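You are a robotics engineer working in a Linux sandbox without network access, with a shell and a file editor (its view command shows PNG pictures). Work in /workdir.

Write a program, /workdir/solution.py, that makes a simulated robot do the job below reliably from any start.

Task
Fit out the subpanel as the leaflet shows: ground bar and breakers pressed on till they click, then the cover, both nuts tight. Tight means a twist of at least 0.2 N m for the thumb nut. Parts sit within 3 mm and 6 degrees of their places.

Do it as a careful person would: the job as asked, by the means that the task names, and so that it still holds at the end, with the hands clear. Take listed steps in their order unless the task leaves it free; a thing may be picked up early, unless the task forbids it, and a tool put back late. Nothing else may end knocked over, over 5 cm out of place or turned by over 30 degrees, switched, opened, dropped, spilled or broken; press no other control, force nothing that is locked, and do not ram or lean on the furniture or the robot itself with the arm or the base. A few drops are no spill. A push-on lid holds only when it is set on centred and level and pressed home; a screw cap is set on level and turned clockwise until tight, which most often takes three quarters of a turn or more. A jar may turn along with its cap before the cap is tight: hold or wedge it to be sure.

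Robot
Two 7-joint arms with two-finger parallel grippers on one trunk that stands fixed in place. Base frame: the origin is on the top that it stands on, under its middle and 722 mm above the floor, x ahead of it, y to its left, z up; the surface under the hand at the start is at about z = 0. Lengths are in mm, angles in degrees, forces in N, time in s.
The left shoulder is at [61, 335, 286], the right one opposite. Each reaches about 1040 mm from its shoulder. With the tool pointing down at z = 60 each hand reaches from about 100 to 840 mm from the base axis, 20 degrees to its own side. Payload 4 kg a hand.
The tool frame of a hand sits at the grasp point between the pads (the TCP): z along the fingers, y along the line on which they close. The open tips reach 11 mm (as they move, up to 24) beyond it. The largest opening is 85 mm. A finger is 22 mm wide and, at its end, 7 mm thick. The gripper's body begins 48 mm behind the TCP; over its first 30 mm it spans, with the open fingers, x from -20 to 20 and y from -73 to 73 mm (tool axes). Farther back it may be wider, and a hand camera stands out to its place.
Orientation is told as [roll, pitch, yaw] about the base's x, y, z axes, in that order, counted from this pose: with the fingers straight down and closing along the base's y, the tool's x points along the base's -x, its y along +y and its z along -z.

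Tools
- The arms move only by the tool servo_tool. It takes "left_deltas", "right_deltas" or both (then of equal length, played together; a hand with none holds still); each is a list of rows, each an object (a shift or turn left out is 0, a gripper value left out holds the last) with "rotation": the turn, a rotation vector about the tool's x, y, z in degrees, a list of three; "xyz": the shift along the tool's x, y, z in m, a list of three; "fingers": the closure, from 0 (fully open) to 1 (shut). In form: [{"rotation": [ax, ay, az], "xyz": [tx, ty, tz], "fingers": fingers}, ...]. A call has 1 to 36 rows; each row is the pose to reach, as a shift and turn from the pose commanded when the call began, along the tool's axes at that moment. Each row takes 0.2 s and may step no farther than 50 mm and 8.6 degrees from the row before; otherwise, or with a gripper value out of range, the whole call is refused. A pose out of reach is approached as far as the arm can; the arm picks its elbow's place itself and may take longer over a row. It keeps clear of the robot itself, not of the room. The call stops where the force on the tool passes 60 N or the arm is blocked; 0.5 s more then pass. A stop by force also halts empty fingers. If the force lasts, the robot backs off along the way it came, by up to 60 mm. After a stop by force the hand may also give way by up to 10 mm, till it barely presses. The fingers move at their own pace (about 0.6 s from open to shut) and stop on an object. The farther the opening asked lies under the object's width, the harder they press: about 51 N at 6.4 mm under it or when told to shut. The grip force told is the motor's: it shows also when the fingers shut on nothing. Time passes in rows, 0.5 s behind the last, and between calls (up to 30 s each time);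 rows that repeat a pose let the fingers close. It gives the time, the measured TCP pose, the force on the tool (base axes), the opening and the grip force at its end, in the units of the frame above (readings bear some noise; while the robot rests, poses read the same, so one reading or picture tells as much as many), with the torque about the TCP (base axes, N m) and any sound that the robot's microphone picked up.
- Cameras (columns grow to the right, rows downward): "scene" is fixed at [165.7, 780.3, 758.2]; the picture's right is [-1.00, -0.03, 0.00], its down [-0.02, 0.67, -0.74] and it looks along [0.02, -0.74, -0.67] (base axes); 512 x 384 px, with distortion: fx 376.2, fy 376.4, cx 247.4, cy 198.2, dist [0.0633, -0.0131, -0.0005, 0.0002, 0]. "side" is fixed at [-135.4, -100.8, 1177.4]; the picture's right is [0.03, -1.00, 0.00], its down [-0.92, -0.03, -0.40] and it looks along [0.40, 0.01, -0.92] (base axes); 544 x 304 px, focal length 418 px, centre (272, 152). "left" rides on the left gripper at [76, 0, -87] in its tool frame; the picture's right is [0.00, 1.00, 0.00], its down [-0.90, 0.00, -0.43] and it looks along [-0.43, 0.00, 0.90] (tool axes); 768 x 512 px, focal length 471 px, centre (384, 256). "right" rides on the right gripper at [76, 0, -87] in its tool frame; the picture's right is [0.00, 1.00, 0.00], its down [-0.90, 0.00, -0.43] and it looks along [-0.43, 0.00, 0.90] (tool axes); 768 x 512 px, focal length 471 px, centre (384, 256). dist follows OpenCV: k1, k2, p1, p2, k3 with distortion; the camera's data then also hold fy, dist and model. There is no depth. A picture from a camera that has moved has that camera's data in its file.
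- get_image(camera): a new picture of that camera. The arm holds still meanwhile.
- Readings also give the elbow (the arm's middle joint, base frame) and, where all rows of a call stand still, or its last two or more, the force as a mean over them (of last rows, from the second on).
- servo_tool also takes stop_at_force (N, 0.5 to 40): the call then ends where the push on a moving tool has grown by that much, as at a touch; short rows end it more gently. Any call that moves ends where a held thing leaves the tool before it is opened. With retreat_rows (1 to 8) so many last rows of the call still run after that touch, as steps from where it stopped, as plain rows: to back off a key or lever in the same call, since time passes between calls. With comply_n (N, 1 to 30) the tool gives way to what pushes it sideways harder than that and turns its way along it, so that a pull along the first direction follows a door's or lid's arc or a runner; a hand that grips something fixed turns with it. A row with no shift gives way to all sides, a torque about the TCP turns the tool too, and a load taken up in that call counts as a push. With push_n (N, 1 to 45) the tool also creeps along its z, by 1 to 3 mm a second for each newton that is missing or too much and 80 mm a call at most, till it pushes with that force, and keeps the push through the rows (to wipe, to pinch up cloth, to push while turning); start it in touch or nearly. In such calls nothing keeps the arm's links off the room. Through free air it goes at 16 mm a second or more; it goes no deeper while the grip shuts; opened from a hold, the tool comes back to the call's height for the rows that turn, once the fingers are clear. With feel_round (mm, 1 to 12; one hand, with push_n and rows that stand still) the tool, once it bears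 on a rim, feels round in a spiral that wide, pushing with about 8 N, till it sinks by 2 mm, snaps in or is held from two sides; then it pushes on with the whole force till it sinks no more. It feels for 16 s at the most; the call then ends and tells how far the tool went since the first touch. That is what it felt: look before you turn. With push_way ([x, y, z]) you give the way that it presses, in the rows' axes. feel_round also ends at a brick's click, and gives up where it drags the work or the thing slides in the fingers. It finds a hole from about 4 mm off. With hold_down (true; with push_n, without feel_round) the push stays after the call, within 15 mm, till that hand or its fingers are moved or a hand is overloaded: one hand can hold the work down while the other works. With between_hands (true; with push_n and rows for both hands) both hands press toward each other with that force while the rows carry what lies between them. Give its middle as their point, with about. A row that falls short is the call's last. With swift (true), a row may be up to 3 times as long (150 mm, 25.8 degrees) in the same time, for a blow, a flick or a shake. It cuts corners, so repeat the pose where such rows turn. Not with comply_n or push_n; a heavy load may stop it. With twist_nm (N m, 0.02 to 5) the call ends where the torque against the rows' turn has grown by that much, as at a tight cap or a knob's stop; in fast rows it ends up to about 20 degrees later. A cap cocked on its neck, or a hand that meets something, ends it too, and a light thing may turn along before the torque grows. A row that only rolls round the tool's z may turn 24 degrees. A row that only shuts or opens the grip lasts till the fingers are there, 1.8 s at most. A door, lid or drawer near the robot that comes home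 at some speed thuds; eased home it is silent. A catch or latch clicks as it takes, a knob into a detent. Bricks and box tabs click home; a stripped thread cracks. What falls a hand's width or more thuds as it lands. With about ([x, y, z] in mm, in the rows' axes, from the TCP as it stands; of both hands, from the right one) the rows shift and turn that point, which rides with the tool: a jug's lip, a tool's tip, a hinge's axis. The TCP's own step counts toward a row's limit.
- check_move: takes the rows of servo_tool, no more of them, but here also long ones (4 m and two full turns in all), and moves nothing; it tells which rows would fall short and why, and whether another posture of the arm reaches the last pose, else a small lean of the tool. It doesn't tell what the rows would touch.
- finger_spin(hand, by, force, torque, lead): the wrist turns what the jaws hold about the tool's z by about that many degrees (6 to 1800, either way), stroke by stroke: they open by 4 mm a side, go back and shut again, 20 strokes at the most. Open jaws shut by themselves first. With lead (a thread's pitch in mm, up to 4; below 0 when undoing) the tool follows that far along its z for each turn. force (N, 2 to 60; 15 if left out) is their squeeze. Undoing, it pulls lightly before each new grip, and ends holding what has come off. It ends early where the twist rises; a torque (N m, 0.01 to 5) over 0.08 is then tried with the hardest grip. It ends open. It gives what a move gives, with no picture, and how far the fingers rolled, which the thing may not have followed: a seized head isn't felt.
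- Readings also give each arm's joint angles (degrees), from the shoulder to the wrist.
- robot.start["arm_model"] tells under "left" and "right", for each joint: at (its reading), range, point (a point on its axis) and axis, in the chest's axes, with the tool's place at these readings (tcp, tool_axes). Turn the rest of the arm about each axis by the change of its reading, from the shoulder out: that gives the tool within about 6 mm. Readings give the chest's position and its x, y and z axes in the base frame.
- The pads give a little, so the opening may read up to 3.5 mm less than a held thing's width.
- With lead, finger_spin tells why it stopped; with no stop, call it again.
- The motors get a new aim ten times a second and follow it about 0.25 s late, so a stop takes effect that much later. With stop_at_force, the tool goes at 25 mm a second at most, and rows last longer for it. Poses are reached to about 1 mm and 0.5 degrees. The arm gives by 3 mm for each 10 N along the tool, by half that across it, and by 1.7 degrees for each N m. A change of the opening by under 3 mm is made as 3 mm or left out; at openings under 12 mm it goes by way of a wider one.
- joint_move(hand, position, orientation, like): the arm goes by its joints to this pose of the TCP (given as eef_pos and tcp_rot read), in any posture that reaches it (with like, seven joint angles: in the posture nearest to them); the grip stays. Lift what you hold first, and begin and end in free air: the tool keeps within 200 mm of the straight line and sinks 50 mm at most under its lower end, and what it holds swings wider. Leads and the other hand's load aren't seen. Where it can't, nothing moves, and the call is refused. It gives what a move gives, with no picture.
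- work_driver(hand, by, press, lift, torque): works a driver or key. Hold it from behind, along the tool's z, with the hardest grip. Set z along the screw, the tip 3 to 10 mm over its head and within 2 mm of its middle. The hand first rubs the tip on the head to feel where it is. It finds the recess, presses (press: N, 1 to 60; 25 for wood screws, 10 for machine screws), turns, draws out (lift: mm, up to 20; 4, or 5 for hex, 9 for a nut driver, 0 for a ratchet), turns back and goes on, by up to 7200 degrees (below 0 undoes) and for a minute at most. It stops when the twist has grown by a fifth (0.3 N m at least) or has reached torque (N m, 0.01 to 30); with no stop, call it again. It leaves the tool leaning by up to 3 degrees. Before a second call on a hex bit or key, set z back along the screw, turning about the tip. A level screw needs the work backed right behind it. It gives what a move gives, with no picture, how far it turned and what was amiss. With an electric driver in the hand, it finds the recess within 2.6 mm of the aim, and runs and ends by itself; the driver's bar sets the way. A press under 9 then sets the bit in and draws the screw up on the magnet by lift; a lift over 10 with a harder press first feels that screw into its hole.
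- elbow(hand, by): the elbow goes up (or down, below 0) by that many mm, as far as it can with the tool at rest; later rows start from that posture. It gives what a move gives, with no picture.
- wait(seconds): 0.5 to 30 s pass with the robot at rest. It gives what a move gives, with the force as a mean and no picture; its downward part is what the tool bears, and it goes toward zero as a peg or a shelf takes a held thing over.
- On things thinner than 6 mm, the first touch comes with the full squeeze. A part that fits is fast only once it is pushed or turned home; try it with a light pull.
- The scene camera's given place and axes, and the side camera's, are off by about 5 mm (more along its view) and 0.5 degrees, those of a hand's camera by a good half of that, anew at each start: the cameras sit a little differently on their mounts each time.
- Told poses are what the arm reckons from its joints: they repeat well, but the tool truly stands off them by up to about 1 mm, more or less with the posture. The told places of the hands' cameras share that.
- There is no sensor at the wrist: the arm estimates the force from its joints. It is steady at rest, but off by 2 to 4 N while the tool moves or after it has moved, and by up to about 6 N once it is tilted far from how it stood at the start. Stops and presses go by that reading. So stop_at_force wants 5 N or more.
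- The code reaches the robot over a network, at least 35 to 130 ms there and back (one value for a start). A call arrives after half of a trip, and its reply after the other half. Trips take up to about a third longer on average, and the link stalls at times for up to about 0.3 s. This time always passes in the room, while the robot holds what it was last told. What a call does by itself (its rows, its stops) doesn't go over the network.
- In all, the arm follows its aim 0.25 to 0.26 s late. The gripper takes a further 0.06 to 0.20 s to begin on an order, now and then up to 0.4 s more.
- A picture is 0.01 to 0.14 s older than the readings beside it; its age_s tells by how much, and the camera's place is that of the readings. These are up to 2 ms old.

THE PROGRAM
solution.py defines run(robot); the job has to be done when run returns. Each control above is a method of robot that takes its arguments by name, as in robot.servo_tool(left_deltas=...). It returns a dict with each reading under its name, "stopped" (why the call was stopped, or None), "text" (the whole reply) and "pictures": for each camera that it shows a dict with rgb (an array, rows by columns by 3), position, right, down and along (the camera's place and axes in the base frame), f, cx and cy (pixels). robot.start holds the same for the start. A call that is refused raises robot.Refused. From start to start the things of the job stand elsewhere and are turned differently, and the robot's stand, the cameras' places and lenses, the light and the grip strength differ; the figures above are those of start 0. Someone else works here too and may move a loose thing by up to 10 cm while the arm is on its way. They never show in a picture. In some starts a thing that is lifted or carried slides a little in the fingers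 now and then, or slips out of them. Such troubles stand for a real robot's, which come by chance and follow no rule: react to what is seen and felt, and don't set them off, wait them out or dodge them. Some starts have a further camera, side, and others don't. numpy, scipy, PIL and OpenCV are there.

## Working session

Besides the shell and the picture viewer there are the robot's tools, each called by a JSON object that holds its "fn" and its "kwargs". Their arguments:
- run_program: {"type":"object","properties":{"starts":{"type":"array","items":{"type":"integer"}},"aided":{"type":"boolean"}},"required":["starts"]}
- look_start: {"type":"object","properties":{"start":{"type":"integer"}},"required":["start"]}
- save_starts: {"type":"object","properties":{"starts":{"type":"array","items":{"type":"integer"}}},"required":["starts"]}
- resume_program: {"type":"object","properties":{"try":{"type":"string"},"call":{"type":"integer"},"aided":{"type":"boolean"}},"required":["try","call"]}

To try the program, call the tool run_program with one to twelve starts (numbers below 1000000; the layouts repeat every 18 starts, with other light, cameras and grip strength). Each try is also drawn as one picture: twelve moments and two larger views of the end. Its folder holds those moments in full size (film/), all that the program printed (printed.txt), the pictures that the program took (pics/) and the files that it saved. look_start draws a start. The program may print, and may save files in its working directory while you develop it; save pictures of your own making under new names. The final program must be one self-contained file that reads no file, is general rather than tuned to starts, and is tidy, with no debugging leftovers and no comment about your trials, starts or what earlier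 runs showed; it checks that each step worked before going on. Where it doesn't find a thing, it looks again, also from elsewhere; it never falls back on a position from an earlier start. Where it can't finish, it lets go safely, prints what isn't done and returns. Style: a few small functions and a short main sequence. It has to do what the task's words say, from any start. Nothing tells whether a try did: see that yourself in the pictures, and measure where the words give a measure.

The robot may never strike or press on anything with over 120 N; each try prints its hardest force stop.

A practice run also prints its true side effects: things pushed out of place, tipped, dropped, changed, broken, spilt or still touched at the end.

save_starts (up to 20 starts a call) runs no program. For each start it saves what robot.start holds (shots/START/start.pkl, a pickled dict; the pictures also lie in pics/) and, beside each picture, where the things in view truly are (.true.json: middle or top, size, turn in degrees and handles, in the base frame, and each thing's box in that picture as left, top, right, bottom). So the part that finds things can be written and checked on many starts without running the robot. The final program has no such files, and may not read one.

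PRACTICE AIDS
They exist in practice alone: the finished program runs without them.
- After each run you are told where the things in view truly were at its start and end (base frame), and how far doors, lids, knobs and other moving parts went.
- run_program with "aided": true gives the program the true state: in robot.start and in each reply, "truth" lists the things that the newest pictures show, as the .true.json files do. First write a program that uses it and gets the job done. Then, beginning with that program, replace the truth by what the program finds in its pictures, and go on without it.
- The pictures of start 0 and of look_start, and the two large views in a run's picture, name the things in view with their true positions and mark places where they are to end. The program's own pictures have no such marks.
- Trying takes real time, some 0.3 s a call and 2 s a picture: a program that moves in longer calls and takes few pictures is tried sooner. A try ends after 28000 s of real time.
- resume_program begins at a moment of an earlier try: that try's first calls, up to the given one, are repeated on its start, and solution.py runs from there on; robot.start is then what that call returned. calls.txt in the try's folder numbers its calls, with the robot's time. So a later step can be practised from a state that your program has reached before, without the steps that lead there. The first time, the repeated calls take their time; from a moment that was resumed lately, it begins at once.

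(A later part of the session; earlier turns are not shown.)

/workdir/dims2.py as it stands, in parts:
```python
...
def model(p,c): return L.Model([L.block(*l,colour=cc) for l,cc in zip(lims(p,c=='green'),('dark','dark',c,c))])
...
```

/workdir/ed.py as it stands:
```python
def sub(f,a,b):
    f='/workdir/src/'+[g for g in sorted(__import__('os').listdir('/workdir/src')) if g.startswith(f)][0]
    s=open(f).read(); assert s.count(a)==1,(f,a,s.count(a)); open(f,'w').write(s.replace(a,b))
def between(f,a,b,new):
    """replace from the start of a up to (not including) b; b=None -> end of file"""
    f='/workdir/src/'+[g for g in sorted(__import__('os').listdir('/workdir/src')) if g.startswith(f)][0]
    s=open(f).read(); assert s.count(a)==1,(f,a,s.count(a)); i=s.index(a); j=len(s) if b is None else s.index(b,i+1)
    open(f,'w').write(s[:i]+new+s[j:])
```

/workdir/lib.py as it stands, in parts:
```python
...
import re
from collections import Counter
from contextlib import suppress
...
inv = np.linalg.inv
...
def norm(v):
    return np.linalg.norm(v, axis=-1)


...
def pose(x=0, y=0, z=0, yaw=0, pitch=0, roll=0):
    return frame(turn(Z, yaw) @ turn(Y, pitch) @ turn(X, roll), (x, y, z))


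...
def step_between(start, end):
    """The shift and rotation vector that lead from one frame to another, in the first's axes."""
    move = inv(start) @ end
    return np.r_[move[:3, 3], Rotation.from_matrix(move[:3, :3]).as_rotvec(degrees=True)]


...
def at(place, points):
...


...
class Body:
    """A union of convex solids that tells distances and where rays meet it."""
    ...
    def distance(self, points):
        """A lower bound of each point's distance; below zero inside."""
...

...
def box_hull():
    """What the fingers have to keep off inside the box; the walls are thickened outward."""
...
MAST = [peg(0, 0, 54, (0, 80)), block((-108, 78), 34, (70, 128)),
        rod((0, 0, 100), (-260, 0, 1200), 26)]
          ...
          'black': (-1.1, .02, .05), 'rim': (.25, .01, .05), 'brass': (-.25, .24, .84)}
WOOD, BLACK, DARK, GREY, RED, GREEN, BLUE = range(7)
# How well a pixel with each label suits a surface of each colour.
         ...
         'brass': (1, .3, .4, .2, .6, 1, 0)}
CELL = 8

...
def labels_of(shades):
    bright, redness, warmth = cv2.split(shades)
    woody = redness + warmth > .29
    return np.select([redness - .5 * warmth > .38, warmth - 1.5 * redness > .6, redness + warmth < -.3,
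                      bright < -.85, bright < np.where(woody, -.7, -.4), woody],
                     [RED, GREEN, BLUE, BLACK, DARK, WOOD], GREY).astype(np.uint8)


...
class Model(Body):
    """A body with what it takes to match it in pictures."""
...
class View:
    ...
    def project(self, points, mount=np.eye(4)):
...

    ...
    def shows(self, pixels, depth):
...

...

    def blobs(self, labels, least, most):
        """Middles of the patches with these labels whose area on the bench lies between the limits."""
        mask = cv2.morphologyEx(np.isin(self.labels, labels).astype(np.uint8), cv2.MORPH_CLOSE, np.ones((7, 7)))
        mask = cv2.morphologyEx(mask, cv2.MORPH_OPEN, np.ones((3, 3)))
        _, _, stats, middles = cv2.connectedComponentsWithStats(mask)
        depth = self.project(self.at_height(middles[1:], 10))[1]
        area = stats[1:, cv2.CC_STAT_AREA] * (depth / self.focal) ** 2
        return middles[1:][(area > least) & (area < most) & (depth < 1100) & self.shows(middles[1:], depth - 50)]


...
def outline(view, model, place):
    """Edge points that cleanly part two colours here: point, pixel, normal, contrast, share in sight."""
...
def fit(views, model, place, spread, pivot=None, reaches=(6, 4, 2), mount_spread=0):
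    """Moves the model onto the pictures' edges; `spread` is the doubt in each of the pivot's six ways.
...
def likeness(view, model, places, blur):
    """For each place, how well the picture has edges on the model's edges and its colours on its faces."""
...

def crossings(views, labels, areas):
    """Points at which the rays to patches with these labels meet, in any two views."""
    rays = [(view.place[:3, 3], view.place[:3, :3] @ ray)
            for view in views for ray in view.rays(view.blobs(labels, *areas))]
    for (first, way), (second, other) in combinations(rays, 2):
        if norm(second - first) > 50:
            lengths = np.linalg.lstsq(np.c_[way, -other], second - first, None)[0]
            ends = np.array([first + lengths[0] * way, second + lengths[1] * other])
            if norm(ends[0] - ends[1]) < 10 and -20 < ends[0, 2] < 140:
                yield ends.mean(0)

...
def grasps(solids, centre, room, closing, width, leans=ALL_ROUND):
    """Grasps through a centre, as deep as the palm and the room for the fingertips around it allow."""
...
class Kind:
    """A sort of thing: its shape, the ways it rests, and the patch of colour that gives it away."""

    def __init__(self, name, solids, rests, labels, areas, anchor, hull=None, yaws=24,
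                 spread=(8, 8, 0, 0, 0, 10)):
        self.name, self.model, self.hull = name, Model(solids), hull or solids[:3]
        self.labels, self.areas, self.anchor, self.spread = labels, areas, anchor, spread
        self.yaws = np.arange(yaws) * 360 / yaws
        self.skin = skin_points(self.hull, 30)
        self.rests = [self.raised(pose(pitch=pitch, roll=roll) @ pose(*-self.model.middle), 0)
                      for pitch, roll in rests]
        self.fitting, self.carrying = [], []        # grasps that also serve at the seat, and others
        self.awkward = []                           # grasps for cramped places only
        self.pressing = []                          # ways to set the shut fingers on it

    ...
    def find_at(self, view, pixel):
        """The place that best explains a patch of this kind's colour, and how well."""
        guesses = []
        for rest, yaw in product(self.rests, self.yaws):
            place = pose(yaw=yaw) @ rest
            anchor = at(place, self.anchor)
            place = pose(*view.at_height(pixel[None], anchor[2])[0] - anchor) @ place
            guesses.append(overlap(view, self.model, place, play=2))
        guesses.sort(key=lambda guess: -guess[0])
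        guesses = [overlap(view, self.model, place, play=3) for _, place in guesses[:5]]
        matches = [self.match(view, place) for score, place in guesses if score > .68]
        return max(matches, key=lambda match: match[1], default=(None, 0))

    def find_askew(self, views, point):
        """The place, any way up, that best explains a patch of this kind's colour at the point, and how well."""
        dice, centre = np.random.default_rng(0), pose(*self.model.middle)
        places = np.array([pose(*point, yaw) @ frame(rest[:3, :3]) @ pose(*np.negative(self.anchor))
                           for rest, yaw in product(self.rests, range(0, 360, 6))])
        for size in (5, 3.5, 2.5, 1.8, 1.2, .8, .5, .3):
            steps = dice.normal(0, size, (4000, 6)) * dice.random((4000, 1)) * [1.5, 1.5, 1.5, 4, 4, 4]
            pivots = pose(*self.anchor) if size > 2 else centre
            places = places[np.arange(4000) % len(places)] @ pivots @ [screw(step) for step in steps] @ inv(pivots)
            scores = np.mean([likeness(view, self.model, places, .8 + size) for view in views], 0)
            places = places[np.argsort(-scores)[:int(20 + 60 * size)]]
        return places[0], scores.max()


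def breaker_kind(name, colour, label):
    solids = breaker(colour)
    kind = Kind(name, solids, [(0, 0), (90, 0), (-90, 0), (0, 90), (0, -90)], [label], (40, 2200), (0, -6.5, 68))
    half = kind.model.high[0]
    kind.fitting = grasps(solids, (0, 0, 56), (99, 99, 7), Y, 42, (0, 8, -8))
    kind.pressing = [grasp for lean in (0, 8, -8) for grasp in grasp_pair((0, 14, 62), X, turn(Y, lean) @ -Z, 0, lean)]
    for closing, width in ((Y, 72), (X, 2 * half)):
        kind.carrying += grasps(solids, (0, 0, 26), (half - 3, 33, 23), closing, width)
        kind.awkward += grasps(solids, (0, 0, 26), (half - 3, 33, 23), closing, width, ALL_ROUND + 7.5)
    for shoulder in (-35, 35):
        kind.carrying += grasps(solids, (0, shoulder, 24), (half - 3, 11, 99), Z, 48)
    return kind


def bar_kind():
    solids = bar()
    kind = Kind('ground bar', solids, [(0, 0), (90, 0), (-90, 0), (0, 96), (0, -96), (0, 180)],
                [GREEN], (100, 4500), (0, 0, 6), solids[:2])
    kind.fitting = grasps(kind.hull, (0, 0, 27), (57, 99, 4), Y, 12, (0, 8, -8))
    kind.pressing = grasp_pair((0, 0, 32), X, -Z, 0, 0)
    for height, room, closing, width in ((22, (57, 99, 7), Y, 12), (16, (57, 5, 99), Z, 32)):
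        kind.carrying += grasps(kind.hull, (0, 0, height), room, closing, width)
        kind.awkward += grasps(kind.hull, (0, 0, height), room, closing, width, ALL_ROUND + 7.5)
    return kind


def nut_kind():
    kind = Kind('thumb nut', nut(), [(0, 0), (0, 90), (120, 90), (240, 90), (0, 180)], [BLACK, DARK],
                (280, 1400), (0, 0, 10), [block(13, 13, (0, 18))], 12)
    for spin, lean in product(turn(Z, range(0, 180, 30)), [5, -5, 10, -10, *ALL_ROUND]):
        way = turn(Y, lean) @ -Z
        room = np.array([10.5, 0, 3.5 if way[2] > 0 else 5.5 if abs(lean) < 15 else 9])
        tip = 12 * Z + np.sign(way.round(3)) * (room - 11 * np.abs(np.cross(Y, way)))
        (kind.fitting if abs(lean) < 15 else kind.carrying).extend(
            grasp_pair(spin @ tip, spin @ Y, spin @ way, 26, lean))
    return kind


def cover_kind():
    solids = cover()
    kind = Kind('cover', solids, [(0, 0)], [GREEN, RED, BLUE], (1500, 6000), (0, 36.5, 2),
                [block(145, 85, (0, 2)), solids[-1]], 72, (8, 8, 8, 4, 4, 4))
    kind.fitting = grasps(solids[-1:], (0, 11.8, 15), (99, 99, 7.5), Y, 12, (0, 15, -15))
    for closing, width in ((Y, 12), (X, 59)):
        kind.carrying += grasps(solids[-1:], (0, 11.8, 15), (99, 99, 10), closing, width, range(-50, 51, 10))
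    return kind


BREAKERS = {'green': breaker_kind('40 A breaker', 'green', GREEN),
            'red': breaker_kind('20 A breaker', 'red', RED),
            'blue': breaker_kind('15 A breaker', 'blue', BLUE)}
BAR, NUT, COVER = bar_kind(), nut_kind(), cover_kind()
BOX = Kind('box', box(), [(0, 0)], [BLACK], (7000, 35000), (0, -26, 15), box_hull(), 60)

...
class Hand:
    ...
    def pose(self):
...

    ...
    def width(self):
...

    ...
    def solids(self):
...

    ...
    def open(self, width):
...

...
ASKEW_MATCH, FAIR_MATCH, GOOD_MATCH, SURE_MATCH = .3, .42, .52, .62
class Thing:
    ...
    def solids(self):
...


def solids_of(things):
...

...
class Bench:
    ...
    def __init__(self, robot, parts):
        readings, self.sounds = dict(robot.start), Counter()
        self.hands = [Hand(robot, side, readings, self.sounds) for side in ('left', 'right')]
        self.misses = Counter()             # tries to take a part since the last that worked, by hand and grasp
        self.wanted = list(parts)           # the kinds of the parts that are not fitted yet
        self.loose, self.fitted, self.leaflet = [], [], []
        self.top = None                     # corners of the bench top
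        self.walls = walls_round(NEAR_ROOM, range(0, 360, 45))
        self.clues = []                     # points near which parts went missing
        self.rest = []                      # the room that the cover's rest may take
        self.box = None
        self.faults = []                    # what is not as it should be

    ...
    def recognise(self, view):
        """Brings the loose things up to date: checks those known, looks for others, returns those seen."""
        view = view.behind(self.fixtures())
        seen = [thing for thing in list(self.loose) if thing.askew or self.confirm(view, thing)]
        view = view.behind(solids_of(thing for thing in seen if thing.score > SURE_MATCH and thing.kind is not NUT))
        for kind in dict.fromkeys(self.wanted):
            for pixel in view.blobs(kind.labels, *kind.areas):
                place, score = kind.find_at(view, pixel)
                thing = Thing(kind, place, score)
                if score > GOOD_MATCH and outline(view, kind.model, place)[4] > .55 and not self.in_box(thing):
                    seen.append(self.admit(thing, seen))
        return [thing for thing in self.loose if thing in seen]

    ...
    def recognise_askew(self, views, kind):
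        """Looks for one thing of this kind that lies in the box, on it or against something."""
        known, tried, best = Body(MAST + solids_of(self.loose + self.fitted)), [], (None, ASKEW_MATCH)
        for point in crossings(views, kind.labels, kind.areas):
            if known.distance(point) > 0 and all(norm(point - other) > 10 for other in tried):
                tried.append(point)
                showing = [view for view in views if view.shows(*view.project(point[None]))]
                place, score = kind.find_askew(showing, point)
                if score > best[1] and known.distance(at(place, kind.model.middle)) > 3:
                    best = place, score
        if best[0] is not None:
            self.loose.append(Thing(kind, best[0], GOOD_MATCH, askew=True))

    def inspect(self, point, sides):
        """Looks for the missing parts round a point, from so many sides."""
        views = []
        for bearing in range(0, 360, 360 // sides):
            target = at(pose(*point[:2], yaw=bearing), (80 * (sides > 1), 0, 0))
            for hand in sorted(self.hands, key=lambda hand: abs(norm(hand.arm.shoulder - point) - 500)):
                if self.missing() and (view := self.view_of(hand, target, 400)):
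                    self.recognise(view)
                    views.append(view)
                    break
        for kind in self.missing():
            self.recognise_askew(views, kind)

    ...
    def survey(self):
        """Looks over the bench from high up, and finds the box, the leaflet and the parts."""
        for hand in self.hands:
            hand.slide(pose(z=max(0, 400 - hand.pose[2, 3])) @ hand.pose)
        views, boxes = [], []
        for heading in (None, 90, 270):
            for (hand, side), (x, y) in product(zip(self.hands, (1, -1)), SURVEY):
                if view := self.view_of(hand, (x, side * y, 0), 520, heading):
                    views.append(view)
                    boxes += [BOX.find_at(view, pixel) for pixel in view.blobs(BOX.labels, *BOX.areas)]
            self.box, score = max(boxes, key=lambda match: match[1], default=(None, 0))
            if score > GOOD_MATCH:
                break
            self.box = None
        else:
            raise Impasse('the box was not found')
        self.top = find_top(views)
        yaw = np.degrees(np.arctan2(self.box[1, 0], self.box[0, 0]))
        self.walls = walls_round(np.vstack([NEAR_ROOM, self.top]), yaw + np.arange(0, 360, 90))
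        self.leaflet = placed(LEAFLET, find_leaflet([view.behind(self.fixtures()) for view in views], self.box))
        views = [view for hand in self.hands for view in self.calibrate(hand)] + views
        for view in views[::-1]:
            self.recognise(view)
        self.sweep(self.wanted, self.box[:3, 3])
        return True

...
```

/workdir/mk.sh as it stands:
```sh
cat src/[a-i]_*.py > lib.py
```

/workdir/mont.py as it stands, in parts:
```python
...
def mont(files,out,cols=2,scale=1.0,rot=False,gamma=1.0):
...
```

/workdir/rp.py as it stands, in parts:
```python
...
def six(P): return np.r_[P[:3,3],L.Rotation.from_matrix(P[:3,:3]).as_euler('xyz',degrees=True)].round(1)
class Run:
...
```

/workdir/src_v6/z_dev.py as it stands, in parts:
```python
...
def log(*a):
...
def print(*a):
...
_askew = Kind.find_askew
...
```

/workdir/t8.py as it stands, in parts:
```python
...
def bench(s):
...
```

View /workdir/v/m.png

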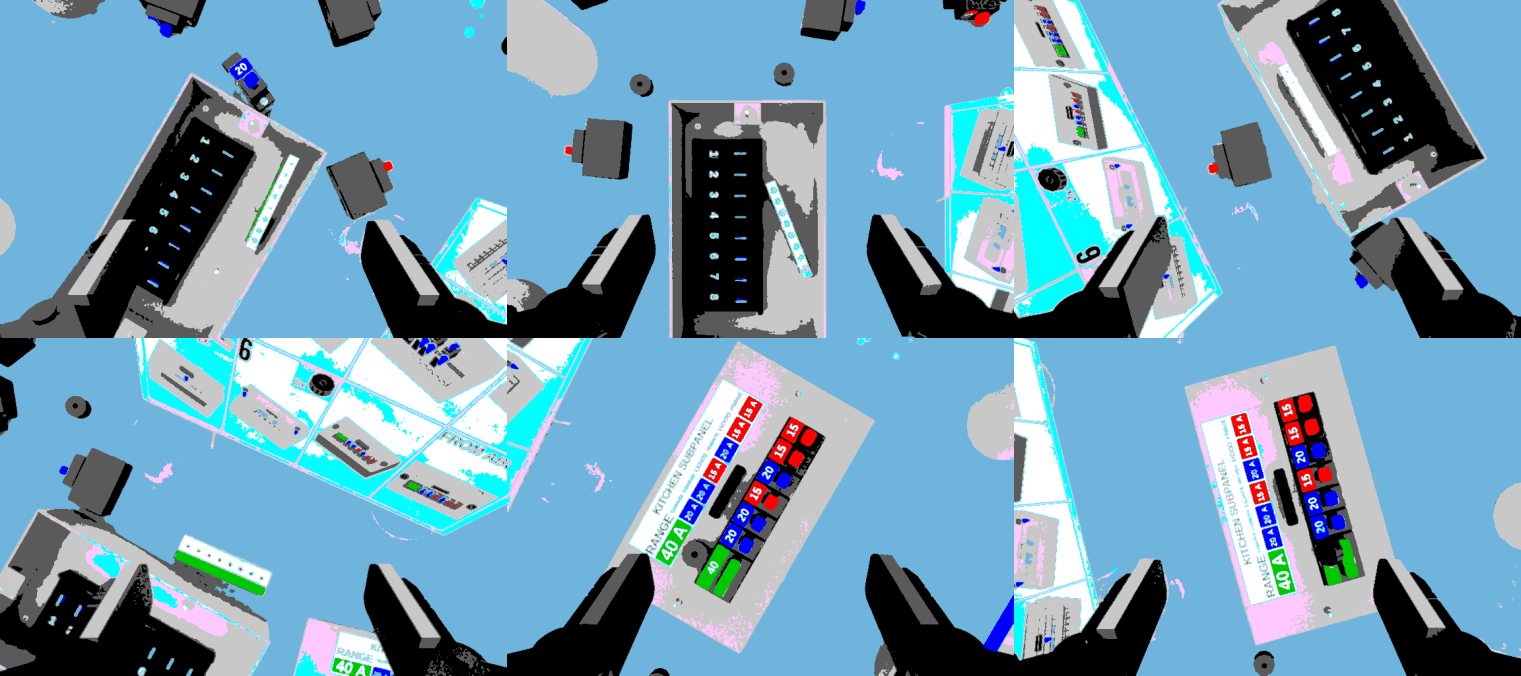

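```bash
cd /workdir; cat > e.py <<'E'
from ed import *
sub('a','from collections import Counter','from collections import Counter, namedtuple')
between('d','WOOD, BLACK, DARK, GREY','CELL = 8','''WOOD, BLACK, DARK, GREY, WHITE, RED, GREEN, BLUE = range(8)
# How well a pixel with each label suits a surface of each colour.
SUITS = {'wood': (1, .3, .3, .4, .4, .4, .4, .4), 'dark': (0, 1, 1, .4, .4, .3, .3, .3),
         'black': (0, 1, .6, .2, .2, .6, .6, .6), 'grey': (0, .2, .8, 1, 1, 0, 0, 0),
         'paper': (0, .5, .6, 1, 1, .3, .3, .3), 'steel': (.8, .5, .7, 1, 1, 0, 0, 0),
         'red': (0, 0, 0, .3, .3, 1, 0, 0), 'green': (0, 0, 0, .3, .3, 0, 1, 0), 'blue': (0, 0, 0, .3, .3, 0, 0, 1),
         'brass': (1, .3, .4, .2, .2, .6, 1, 0)}
# A patch that gives a thing away: its labels, its least and greatest area, its place on the thing, its least width.
Cue = namedtuple('Cue', 'labels least most anchor pixels', defaults=[3])
''')
sub('d','''bright < np.where(woody, -.7, -.4), woody],
                     [RED, GREEN, BLUE, BLACK, DARK, WOOD], GREY)''','''bright < np.where(woody, -.7, -.4), woody, bright > .3],
                     [RED, GREEN, BLUE, BLACK, DARK, WOOD, WHITE], GREY)''')
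between('d','    def blobs(self','        _, _, stats, middles','''    def blobs(self, cue):
        """Middles of the patches that fit the cue."""
        mask = cv2.morphologyEx(np.isin(self.labels, cue.labels).astype(np.uint8), cv2.MORPH_CLOSE, np.ones((7, 7)))
        disc = np.hypot(*np.indices((cue.pixels, cue.pixels)) - cue.pixels // 2) < cue.pixels / 2
        mask = cv2.morphologyEx(mask, cv2.MORPH_OPEN, disc.astype(np.uint8))
''')
sub('d','''        return middles[1:][(area > least) & (area < most) & (depth < 1100) & self.shows(middles[1:], depth - 50)]''',
'''        fitting = (area > cue.least) & (area < cue.most) & (depth < 1100)
        return middles[1:][fitting & self.shows(middles[1:], depth - 50)]''')
sub('d','''def crossings(views, labels, areas):
    """Points at which the rays to patches with these labels meet, in any two views."""
    rays = [(view.place[:3, 3], view.place[:3, :3] @ ray)
            for view in views for ray in view.rays(view.blobs(labels, *areas))]''','''def crossings(views, cue):
    """Points at which the rays to patches that fit the cue meet, in any two views."""
    rays = [(view.place[:3, 3], view.place[:3, :3] @ ray) for view in views for ray in view.rays(view.blobs(cue))]''')
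between('e','    """A sort of thing: its shape','        self.yaws = ','''    """A sort of thing: its shape, the ways it rests, and its cues, of which the first serves on the bare bench."""

    def __init__(self, name, solids, rests, cues, hull=None, yaws=24, spread=(8, 8, 0, 0, 0, 10)):
        self.name, self.model, self.hull = name, Model(solids), hull or solids[:3]
        self.cues, self.spread = cues, spread
''')
sub('e','anchor = at(place, self.anchor)','anchor = at(place, self.cues[0].anchor)')
sub('e','''    def find_askew(self, views, point):
        """The place, any way up, that best explains a patch of this kind's colour at the point, and how well."""''','''    def find_askew(self, views, cue, point):
        """The place, any way up, that best explains a cue seen at the point, and how well."""''')
sub('e','np.negative(self.anchor)','np.negative(cue.anchor)')
sub('e','pose(*self.anchor)','pose(*cue.anchor)')
sub('e','''[(0, 0), (90, 0), (-90, 0), (0, 90), (0, -90)], [label], (40, 2200), (0, -6.5, 68))''','''[(0, 0), (90, 0), (-90, 0), (0, 90), (0, -90)], [Cue(label, 40, 2200, (0, -6.5, 68))])''')
sub('e','''[GREEN], (100, 4500), (0, 0, 6), solids[:2])''','''[Cue(GREEN, 100, 4500, (0, 0, 6)), Cue(WHITE, 500, 4500, (0, 0, 28), 7)], solids[:2])''')
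sub('e','''(0, 180)], [BLACK, DARK],
                (280, 1400), (0, 0, 10), [block''','''(0, 180)],
                [Cue((BLACK, DARK), 280, 1400, (0, 0, 10), pixels) for pixels in (3, 21)], [block''')
sub('e','''[GREEN, RED, BLUE], (1500, 6000), (0, 36.5, 2),''','''[Cue((GREEN, RED, BLUE), 1500, 6000, (0, 36.5, 2))],''')
sub('e','''[BLACK], (7000, 35000), (0, -26, 15), box_hull()''','''[Cue(BLACK, 7000, 35000, (0, -26, 15))], box_hull()''')
sub('g','view.blobs(kind.labels, *kind.areas)','view.blobs(kind.cues[0])')
sub('g','view.blobs(BOX.labels, *BOX.areas)','view.blobs(BOX.cues[0])')
between('g','        known, tried, best = ','        if best[0] is not None','''        known, tried, best = Body(MAST + self.leaflet + solids_of(self.loose + self.fitted)), [], (None, ASKEW_MATCH)
        for cue, point in ((cue, point) for cue in kind.cues for point in crossings(views, cue)):
            if known.distance(point) > 0 and all(norm(point - other) > 10 for other in tried):
                tried.append(point)
                showing = [view for view in views if view.shows(*view.project(point[None]))]
                place, score = kind.find_askew(showing, cue, point)
                if score > best[1] and known.distance(at(place, kind.model.middle)) > 3:
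                    best = place, score
''')
sub('z','def find_askew(self, views, point):\n    r = _askew(self, views, point)','def find_askew(self, views, cue, point):\n    r = _askew(self, views, cue, point)')
E
python e.py; sh mk.sh; grep -n "PAL" data.py; cat > t32.py <<'E'
import warnings; warnings.simplefilter('ignore')
from t8 import *
import subprocess
CASES={1008:(L.BAR,'MISPLACED gr',(364,-113,20)),1014:(L.BAR,'MISPLACED gr',(348,119,21)),1016:(L.BAR,'slipped',(580,50,21)),1012:(L.NUT,'MISPLACED th',(309,-7,77)),1018:(L.NUT,'MISPLACED th',(283,-164,91))}
_a=L.Kind.find_askew
def fa(self,views,cue,point):
    r=_a(self,views,cue,point); print('     try',cue.labels,cue.pixels,len(views),point.round(),six(r[0]@L.pose(*self.model.middle)),round(r[1],2)); return r
L.Kind.find_askew=fa
for s in map(int,sys.argv[1:]):
    kind,word,truth=CASES[s]
    out=subprocess.getoutput(f"awk '/{word}/{{f=1}} f' runs/019_start{s}/log.txt | grep -m6 ' pic '")
    ns=[int(x) for x in re.findall(r'pic (\d+)',out)]
    for group in (ns[:3],ns[3:]):
        r=Run(f'019_start{s}'); views=[r.view(n) for n in group]; b=r.bench; k=len(b.loose); t=time.time()
        b.recognise_askew(views,kind)
        print(s,group,'truth',truth,'found',[six(t.place@L.pose(*kind.model.middle)) for t in b.loose[k:]],f'{time.time()-t:.0f}s',flush=True)
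E
python t32.py 1008 1014 1016 1012 1018
```

```text
16:PAL=np.array([(110,180,220),(0,0,0),(90,90,90),(200,200,200),(0,0,255),(0,200,0),(255,0,0)],np.uint8)
19:    im=PAL[v.labels].copy(); m=cv2.resize(np.isfinite(v.clear).astype(np.uint8),(768,512),interpolation=cv2.INTER_NEAREST)>0; im[m]=im[m]//2+np.array([100,0,100],np.uint8); return im
     try 4 7 3 [ 363. -115.   27.] [ 342.5 -128.4   22.7  -66.9   53.1  -76.4] 0.21
     try 4 7 3 [ 364. -117.   40.] [ 361.3 -124.9   39.8 -178.   -49.8   97.4] 0.17
1008 [32, 33, 34] truth (364, -113, 20) found [] 9s
     try 6 3 3 [ 340. -119.   77.] [ 335.1 -128.5   66.8 -139.1  -67.6 -126.6] 0.24
1008 [35, 36, 37] truth (364, -113, 20) found [] 4s
     try 4 7 3 [348. 119.  38.] [348.6 117.7  30.   -2.1  -1.4 111.5] 0.17
1014 [27, 28, 29] truth (348, 119, 21) found [] 4s
1014 [30, 31, 32] truth (348, 119, 21) found [] 0s
     try 4 7 3 [580.  49.  38.] [577.8  48.8  28.8  -3.5  -0.5  -1. ] 0.17
1016 [27, 28, 29] truth (580, 50, 21) found [] 3s
     try 6 3 2 [804. -38.   9.] [ 817.   -10.5   -8.2  132.7   85.8 -129.8] 0.27
     try 4 7 3 [580.  50.  37.] [577.6  50.5  24.9   5.1  -1.1  -0.8] 0.16
1016 [30, 31, 32] truth (580, 50, 21) found [] 6s
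     try (1, 2) 3 2 [559.  51.  80.] [566.8  45.7  73.5 163.4  63.3 -31.1] 0.13
     try (1, 2) 3 2 [576.  56.  44.] [582.8  46.6  52.6 160.   55.4 -35.8] 0.11
     try (1, 2) 21 3 [308.  -8.  77.] [310.2  -6.8  75.4  -6.1  -4.6  76.1] 0.65
1012 [103, 104, 105] truth (309, -7, 77) found [array([310.2,  -6.8,  75.4,  -6.1,  -4.6,  76.1])] 11s
     try (1, 2) 21 3 [308.  -9.  78.] [310.   -8.1  74.7  -5.5  -5.3  28. ] 0.67
1012 [106, 107, 108] truth (309, -7, 77) found [array([310. ,  -8.1,  74.7,  -5.5,  -5.3,  28. ])] 5s
     try (1, 2) 21 3 [ 284. -164.   90.] [ 282.6 -165.7   92.4   54.1   -3.9  141.7] 0.4
1018 [98, 99, 100] truth (283, -164, 91) found [array([ 282.6, -165.7,   92.4,   54.1,   -3.9,  141.7])] 5s
     try (1, 2) 21 3 [ 284. -163.   89.] [ 282.4 -163.3   89.2   43.   -18.1  148.5] 0.46
1018 [101, 102, 103] truth (283, -164, 91) found [array([ 282.4, -163.3,   89.2,   43. ,  -18.1,  148.5])] 5s
```

```bash
cd /workdir; sed -i 's/(200,200,200),(0,0,255)/(200,200,200),(255,255,255),(0,0,255)/' data.py; cat > t33.py <<'E'
import warnings; warnings.simplefilter('ignore')
from t8 import *
from mont import mont
plain=L.Model(L.BAR.hull)
ims=[]
for s,group,P in ((1008,(32,33,34),(364,-113,3.5,-87)),(1014,(27,28,29),(348,119,3.5,-68)),(1016,(27,28,29),(580,50,4,0))):
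    r=Run(f'019_start{s}'); views=[r.view(n) for n in group]; b=r.bench
    place,met,_=L.fit(views,L.BAR.model,L.pose(*P),(4,4,4,5,5,5),reaches=(12,8,4,2))
    print(s,six(place@L.pose(*L.BAR.model.middle)),met, six(L.inv(b.box)@place))
    for m in (L.BAR.model,plain):
        print('   ',[[round(L.likeness(v,m,place[None],bl)[0],2) for v in views] for bl in (5.8,2,1.1)])
    for v in views:
        im=v.rgb[...,::-1].copy(); pts,px,*_=L.outline(v,L.BAR.model,place); c=px.mean(0).astype(int).clip(100,[668,412])
        im=cv2.resize(im[c[1]-100:c[1]+100,c[0]-100:c[0]+100],None,fx=2.5,fy=2.5,interpolation=cv2.INTER_CUBIC)
        for p in px: cv2.circle(im,tuple(((p-c+100.5)*2.5).astype(int).tolist()),1,(0,0,255),-1)
        ims.append(im)
mont(ims,'v/m.png',3,.7)
E
python t33.py
```

```text
1008 [ 363.1 -112.8   25.9    0.6  -10.2  -87. ] 0.6520376175548589 [-64.2  63.5   9.8   0.5 -10.3   3.2]
    [[np.float64(-0.35), np.float64(-0.24), np.float64(-0.23)], [np.float64(-0.03), np.float64(0.17), np.float64(0.09)], [np.float64(-0.0), np.float64(0.19), np.float64(0.13)]]
    [[np.float64(0.04), np.float64(-0.03), np.float64(0.12)], [np.float64(0.31), np.float64(0.34), np.float64(0.47)], [np.float64(0.31), np.float64(0.35), np.float64(0.51)]]
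1014 [347.9 119.7  21.8   0.1  -0.  -68.2] 0.6360544217687075 [ 0.7 48.1  4.8  0.1 -0.1 21.7]
    [[np.float64(-0.36), np.float64(0.03), np.float64(-0.21)], [np.float64(-0.04), np.float64(0.17), np.float64(0.15)], [np.float64(-0.04), np.float64(0.17), np.float64(0.15)]]
    [[np.float64(-0.15), np.float64(0.21), np.float64(-0.1)], [np.float64(0.25), np.float64(0.41), np.float64(0.34)], [np.float64(0.32), np.float64(0.42), np.float64(0.41)]]
1016 [580.5  49.3  21.8  -0.3   0.7  -0.1] 0.7192982456140351 [-0.1 49.4  4.7 -0.3  0.7  0.2]
    [[np.float64(-0.02), np.float64(-0.27), np.float64(-0.18)], [np.float64(0.16), np.float64(-0.04), np.float64(0.1)], [np.float64(0.15), np.float64(-0.03), np.float64(0.06)]]
    [[np.float64(0.26), np.float64(-0.06), np.float64(-0.01)], [np.float64(0.4), np.float64(0.28), np.float64(0.38)], [np.float64(0.37), np.float64(0.34), np.float64(0.47)]]
```

View /workdir/v/m.png

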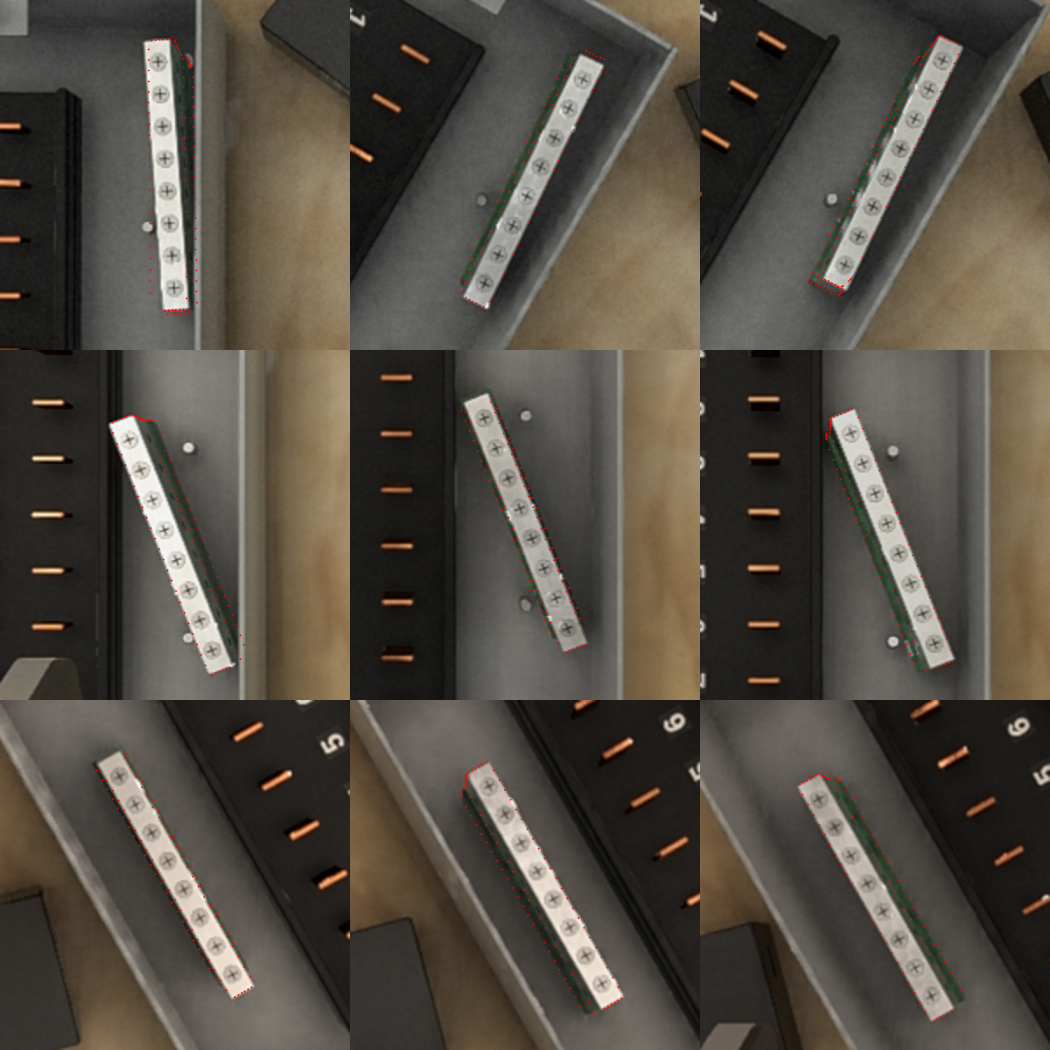

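```bash
cd /workdir; cat > e.py <<'E'
from ed import *
sub('e','''        self.cues, self.spread = cues, spread
''','''        self.cues, self.spread = cues, spread
        self.sketch = self.model                    # the shape without details that blur away
''')
sub('e','likeness(view, self.model, places','likeness(view, self.sketch, places')
sub('e','''    kind.fitting = grasps(kind.hull, (0, 0, 27)''','''    kind.sketch = Model(kind.hull)
    kind.fitting = grasps(kind.hull, (0, 0, 27)''')
E
python e.py; sh mk.sh; python t32.py 1008 1014 1016
```

```text
     try 4 7 3 [ 363. -115.   27.] [ 364.5 -112.5   16.9   -5.6   -6.4   94.6] 0.39
     try 4 7 3 [ 364. -117.   40.] [ 363.3 -111.9   24.     0.6   -9.   -86.3] 0.43
1008 [32, 33, 34] truth (364, -113, 20) found [array([ 363.3, -111.9,   24. ,    0.6,   -9. ,  -86.3])] 8s
     try 6 3 3 [ 340. -119.   77.] [ 347.8 -128.7   87.5  -16.5   16.9   89.4] 0.21
1008 [35, 36, 37] truth (364, -113, 20) found [] 4s
     try 4 7 3 [348. 119.  38.] [348.4 119.4  20.2   2.5   2.8 -67.9] 0.44
1014 [27, 28, 29] truth (348, 119, 21) found [array([348.4, 119.4,  20.2,   2.5,   2.8, -67.9])] 4s
1014 [30, 31, 32] truth (348, 119, 21) found [] 0s
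     try 4 7 3 [580.  49.  38.] [578.9  48.9  24.4   2.9  -8.   -0.2] 0.43
1016 [27, 28, 29] truth (580, 50, 21) found [array([578.9,  48.9,  24.4,   2.9,  -8. ,  -0.2])] 4s
     try 6 3 2 [804. -38.   9.] [773.8 -51.1   3.3  90.8   3.8 -85.1] 0.27
     try 4 7 3 [580.  50.  37.] [580.1  50.4  21.3  -1.5  -0.2 179.3] 0.44
1016 [30, 31, 32] truth (580, 50, 21) found [array([580.1,  50.4,  21.3,  -1.5,  -0.2, 179.3])] 7s
```

```bash
cd /workdir; python - <<'E'
import warnings; warnings.simplefilter('ignore')
from rp import *
from mont import mont
ims=[]
for s,ns in ((1008,(35,36,37)),(1014,(30,31,32))):
  r=Run(f'019_start{s}')
  for n in ns:
    v=r.view(n); im=v.rgb[...,::-1].copy(); im[v.labels==L.WHITE]=(255,0,255)
    for p in v.blobs(L.BAR.cues[1]): cv2.circle(im,tuple(p.astype(int).tolist()),12,(0,0,255),2)
    ims.append(im)
mont(ims,'v/m.png',3,.6)
E
```

```text
(no output)
```

View /workdir/v/m.png

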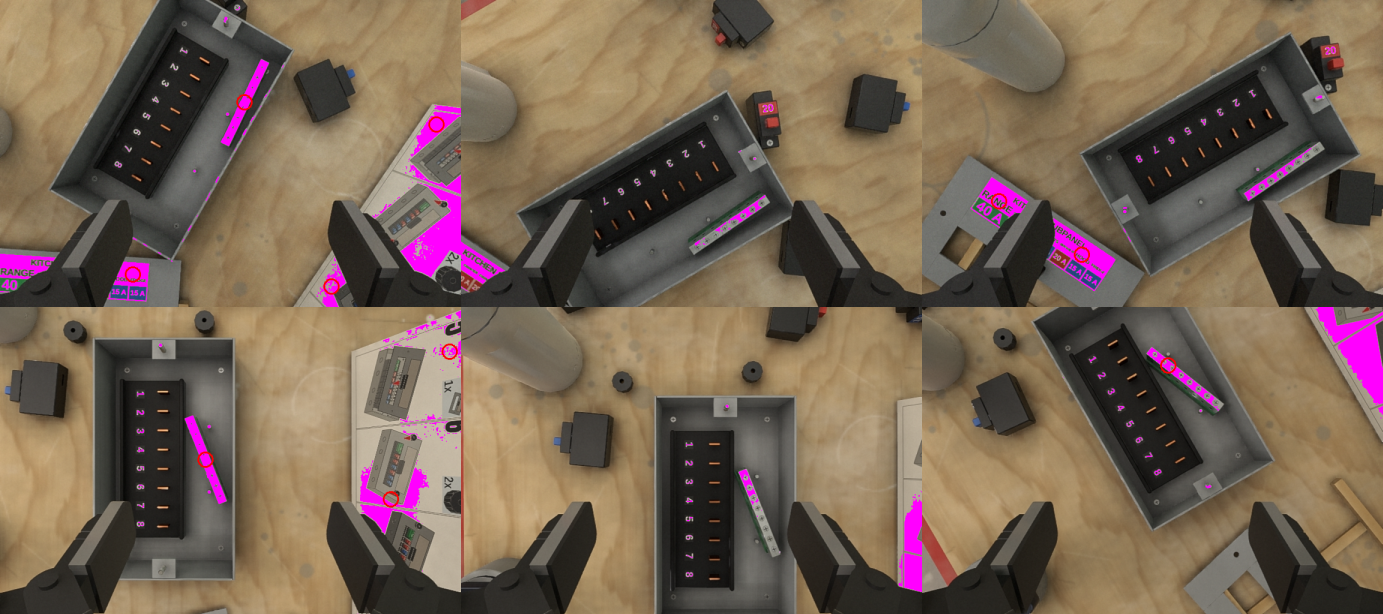

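```bash
cd /workdir; cat > e.py <<'E'
from ed import *
sub('d','woody, bright > .3]','woody, bright > .2]')
sub('e','(0, 0, 28), 7)','(0, 0, 30), 5)')
sub('e','''        return places[0], scores.max()
''','''        places = np.array([places[0], fit(views, self.model, places[0], [3] * 6)[0]])
        scores = np.mean([likeness(view, self.sketch, places, 1) for view in views], 0) + [0, .02]
        print('      ',scores.round(2), step_between(*places).round(1))
        return places[scores.argmax()], scores.max()
''')
sub('g','''        views = []
        for bearing in range(0, 360, 360 // sides):
''','''        views, self.bearing = [], self.bearing + 47
        for bearing in self.bearing + np.arange(0, 360, 360 / sides):
''')
sub('g','''        self.rest = []  ''','''        self.bearing = 0                    # from where the latest search began to look
        self.rest = []  ''')
E
python e.py; sh mk.sh; python - <<'E'
import re
s=open('/workdir/t32.py').read()
s=s.replace("CASES={","CASES={1013:(L.BREAKERS['blue'],'MISPLACED 15',(348,-284,38)),1019:(L.BREAKERS['red'],'MISPLACED 20',(258,-274,40)),1011:(L.BREAKERS['blue'],'MISPLACED 15',0),1009:(L.BREAKERS['green'],'MISPLACED 40',0),1015:(L.BREAKERS['green'],'MISPLACED 40',0),1017:(L.BREAKERS['blue'],'MISPLACED 15',0),").replace("for group in (ns[:3],ns[3:]):","for group in (ns[:3],ns[3:])[:1+(kind in (L.BAR,L.NUT))]:")
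open('/workdir/t32.py','w').write(s)
E
python t32.py 1008 1014 1016 1012 1018 > /tmp/a.txt & python t32.py 1013 1019 1011 1009 1015 1017 > /tmp/b.txt; wait; cat /tmp/a.txt /tmp/b.txt | cut -c1-150
```

```text
       [0.43 0.41] [ 2.  -0.2  4.3  0.5 -3.3 -1.1]
     try 4 5 3 [ 363. -116.   26.] [ 363.4 -112.3   21.6   -0.    -7.   -85.9] 0.43
       [0.43 0.41] [ 1.1  0.4  1.6  0.9 -0.7 -0.8]
     try 4 5 3 [ 364. -117.   40.] [ 362.9 -112.2   24.3   -0.5   -9.6  -86.2] 0.43
1008 [32, 33, 34] truth (364, -113, 20) found [array([ 362.9, -112.2,   24.3,   -0.5,   -9.6,  -86.2])] 9s
       [0.2 0.1] [-3.2 -1.6  3.4  2.8  2.  -0.5]
     try 6 3 3 [ 340. -119.   77.] [ 347.8 -128.7   87.5  -16.5   16.9   89.4] 0.2
       [0.47 0.45] [ 0.4  2.2  3.8  4.1 -0.   0.6]
     try 4 5 3 [ 365. -107.   21.] [ 364.8 -114.1   18.8   -4.1    0.1   93.6] 0.47
1008 [35, 36, 37] truth (364, -113, 20) found [array([ 364.8, -114.1,   18.8,   -4.1,    0.1,   93.6])] 10s
       [0.44 0.4 ] [ 0.1 -0.5  2.1 -1.6 -2.6 -0.2]
     try 4 5 3 [346. 120.  24.] [348.3 119.2  19.7   1.8   3.  -67.9] 0.44
       [0.45 0.41] [ 0.4 -0.1 -0.6 -0.7 -2.  -0.3]
     try 4 5 3 [348. 119.  38.] [348.  119.5  22.5   0.8   2.4 -67.9] 0.45
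1014 [27, 28, 29] truth (348, 119, 21) found [array([348. , 119.5,  22.5,   0.8,   2.4, -67.9])] 9s
       [0.44 0.44] [-0.3  0.3 -0.4  0.1  0.4 -0. ]
     try 4 5 3 [347. 120.  40.] [348.2 119.7  23.2  -0.8  -0.9 111.9] 0.44
1014 [30, 31, 32] truth (348, 119, 21) found [array([348.2, 119.7,  23.2,  -0.8,  -0.9, 111.9])] 5s
       [0.43 0.42] [ 0.8 -0.3 -1.   0.7  0.9  0.5]
     try 4 5 3 [579.  49.  38.] [579.4  49.8  22.9  -1.   -0.2  -0.6] 0.43
1016 [27, 28, 29] truth (580, 50, 21) found [array([579.4,  49.8,  22.9,  -1. ,  -0.2,  -0.6])] 5s
       [0.27 0.19] [ 1.1 -0.2 -1.5 -2.5 -4.4  0.7]
     try 6 3 2 [804. -38.   9.] [773.8 -51.1   3.3  90.8   3.8 -85.1] 0.27
       [0.44 0.41] [ 1.7 -1.9  2.6 -3.7 -5.3 -0.2]
     try 4 5 3 [580.  50.  37.] [580.1  50.   20.5   3.7   6.    0.2] 0.44
       [0.26 0.26] [ 0.8 -2.4 -0.5 -4.5  0.6 -1. ]
     try 4 5 3 [592.  40.  79.] [ 579.4   44.3   59.8   -1.3  -29.2 -174. ] 0.26
1016 [30, 31, 32] truth (580, 50, 21) found [array([580.1,  50. ,  20.5,   3.7,   6. ,   0.2])] 13s
       [0.13 0.07] [ 8.3 -1.9 -0.1 -0.1  1.9 -0.1]
     try (1, 2) 3 2 [559.  51.  80.] [566.8  45.7  73.5 163.4  63.3 -31.1] 0.13
       [0.11 0.12] [-8.3  0.9  1.9  4.1  5.9 -0.1]
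     try (1, 2) 3 2 [576.  56.  44.] [577.9  49.2  57.7 166.5  49.8 -32.7] 0.12
       [0.65 0.6 ] [-1.   1.   0.2  3.1  3.6 -0.3]
     try (1, 2) 21 3 [308.  -8.  77.] [310.2  -6.8  75.4  -6.1  -4.6  76.1] 0.65
1012 [103, 104, 105] truth (309, -7, 77) found [array([310.2,  -6.8,  75.4,  -6.1,  -4.6,  76.1])] 11s
       [0.67 0.57] [-0.6  0.5  1.7  2.5  2.8 -0.1]
     try (1, 2) 21 3 [308.  -9.  78.] [310.   -8.1  74.7  -5.5  -5.3  28. ] 0.67
1012 [106, 107, 108] truth (309, -7, 77) found [array([310. ,  -8.1,  74.7,  -5.5,  -5.3,  28. ])] 4s
       [0.41 0.41] [ 0.6 -0.6 -0.1 -1.4 -2.3 -0.6]
     try (1, 2) 21 3 [ 284. -164.   90.] [ 282.5 -165.5   92.1   52.8   -4.8  139.5] 0.41
1018 [98, 99, 100] truth (283, -164, 91) found [array([ 282.5, -165.5,   92.1,   52.8,   -4.8,  139.5])] 5s
       [0.46 0.37] [ 0.4  4.2  1.3  7.8  0.6 -0.7]
     try (1, 2) 21 3 [ 284. -163.   89.] [ 282.4 -163.3   89.2   43.   -18.1  148.5] 0.46
1018 [101, 102, 103] truth (283, -164, 91) found [array([ 282.4, -163.3,   89.2,   43. ,  -18.1,  148.5])] 5s
       [0.36 0.28] [-4.7 -2.9 -0.9 -2.6  4.  -2.1]
     try 7 3 2 [ 277. -192.  108.] [ 272.5 -194.9   59.6   -4.2   -5.6  -88.1] 0.36
       [0.54 0.55] [ 0.2 -0.1  0.4 -0.3  0.2 -0.1]
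     try 7 3 3 [ 325. -304.   25.] [ 347.6 -283.2   39.6 -138.5  -33.9  163.1] 0.55
       [0.39 0.28] [-5.2  1.6  1.3  1.   5.4 -1. ]
     try 7 3 3 [ 279. -192.   84.] [ 273.9 -193.3   54.6    0.7   -4.5  -90.3] 0.39
1013 [91, 92, 93] truth (348, -284, 38) found [array([ 347.6, -283.2,   39.6, -138.5,  -33.9,  163.1])] 13s
       [0.61 0.49] [-0.1  2.1  0.6  1.7 -0.8 -1.2]
     try 5 3 3 [ 250. -307.   43.] [ 257.9 -274.7   38.4   90.6   85.3   -2.9] 0.61
1019 [39, 40, 41] truth (258, -274, 40) found [array([ 257.9, -274.7,   38.4,   90.6,   85.3,   -2.9])] 5s
       [0.57 0.51] [-0.1  0.9 -1.9  0.7  4.6  4.4]
     try 7 3 3 [ 377. -217.   47.] [ 346.1 -221.6   52.4  171.7  -55.5    8.1] 0.57
1011 [63, 64, 65] truth 0 found [array([ 346.1, -221.6,   52.4,  171.7,  -55.5,    8.1])] 5s
       [0.6  0.63] [ 3.7 -0.6 -0.5 -0.8 -0.1 -0.4]
     try 6 3 3 [320. -86.  73.] [ 296.  -105.9   56.7  124.9   89.2  166.2] 0.63
1009 [38, 39, 40] truth 0 found [array([ 296. , -105.9,   56.7,  124.9,   89.2,  166.2])] 5s
       [0.52 0.45] [-2.3 -0.6  0.4 -0.8  2.3 -0.4]
     try 6 3 3 [324. 111. 100.] [323.5 103.3  69.2  -4.2  -9.4 -32.8] 0.52
       [0.17 0.09] [ 3.1  8.8  5.   2.  -1.4  4.3]
     try 6 3 3 [343.   3.  16.] [301.6  -4.6  17.1  77.2 -14.8  94.3] 0.17
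1015 [33, 34, 35] truth 0 found [array([323.5, 103.3,  69.2,  -4.2,  -9.4, -32.8])] 9s
       [0.24 0.29] [ 6.1  5.   2.9  4.  -4.8 -0.2]
     try 7 3 3 [ 316. -137.   94.] [ 312.5 -148.5   67.6    7.   -16.5  -55.6] 0.29
       [ 0.22 -0.05] [-2.2 -8.7  3.5 -3.9  2.5  1.3]
     try 7 3 3 [ 303. -140.   46.] [ 284.6 -161.1   63.6  118.7   -2.   129.5] 0.22
       [0.4  0.37] [ 0.3 -1.8  1.8 -2.6 -0.   0.7]
     try 7 3 3 [ 299. -147.   96.] [ 314.5 -143.5   65.4   18.1  -10.   -57.9] 0.4
       [ 0.19 -0.06] [-6.9 -0.2  1.5 -1.2  6.4 -6.9]
     try 7 3 3 [ 311. -144.  132.] [ 267.1 -152.5  137.8  101.9   -5.2   80.9] 0.19
1017 [66, 67, 68] truth 0 found [array([ 314.5, -143.5,   65.4,   18.1,  -10. ,  -57.9])] 18s
```

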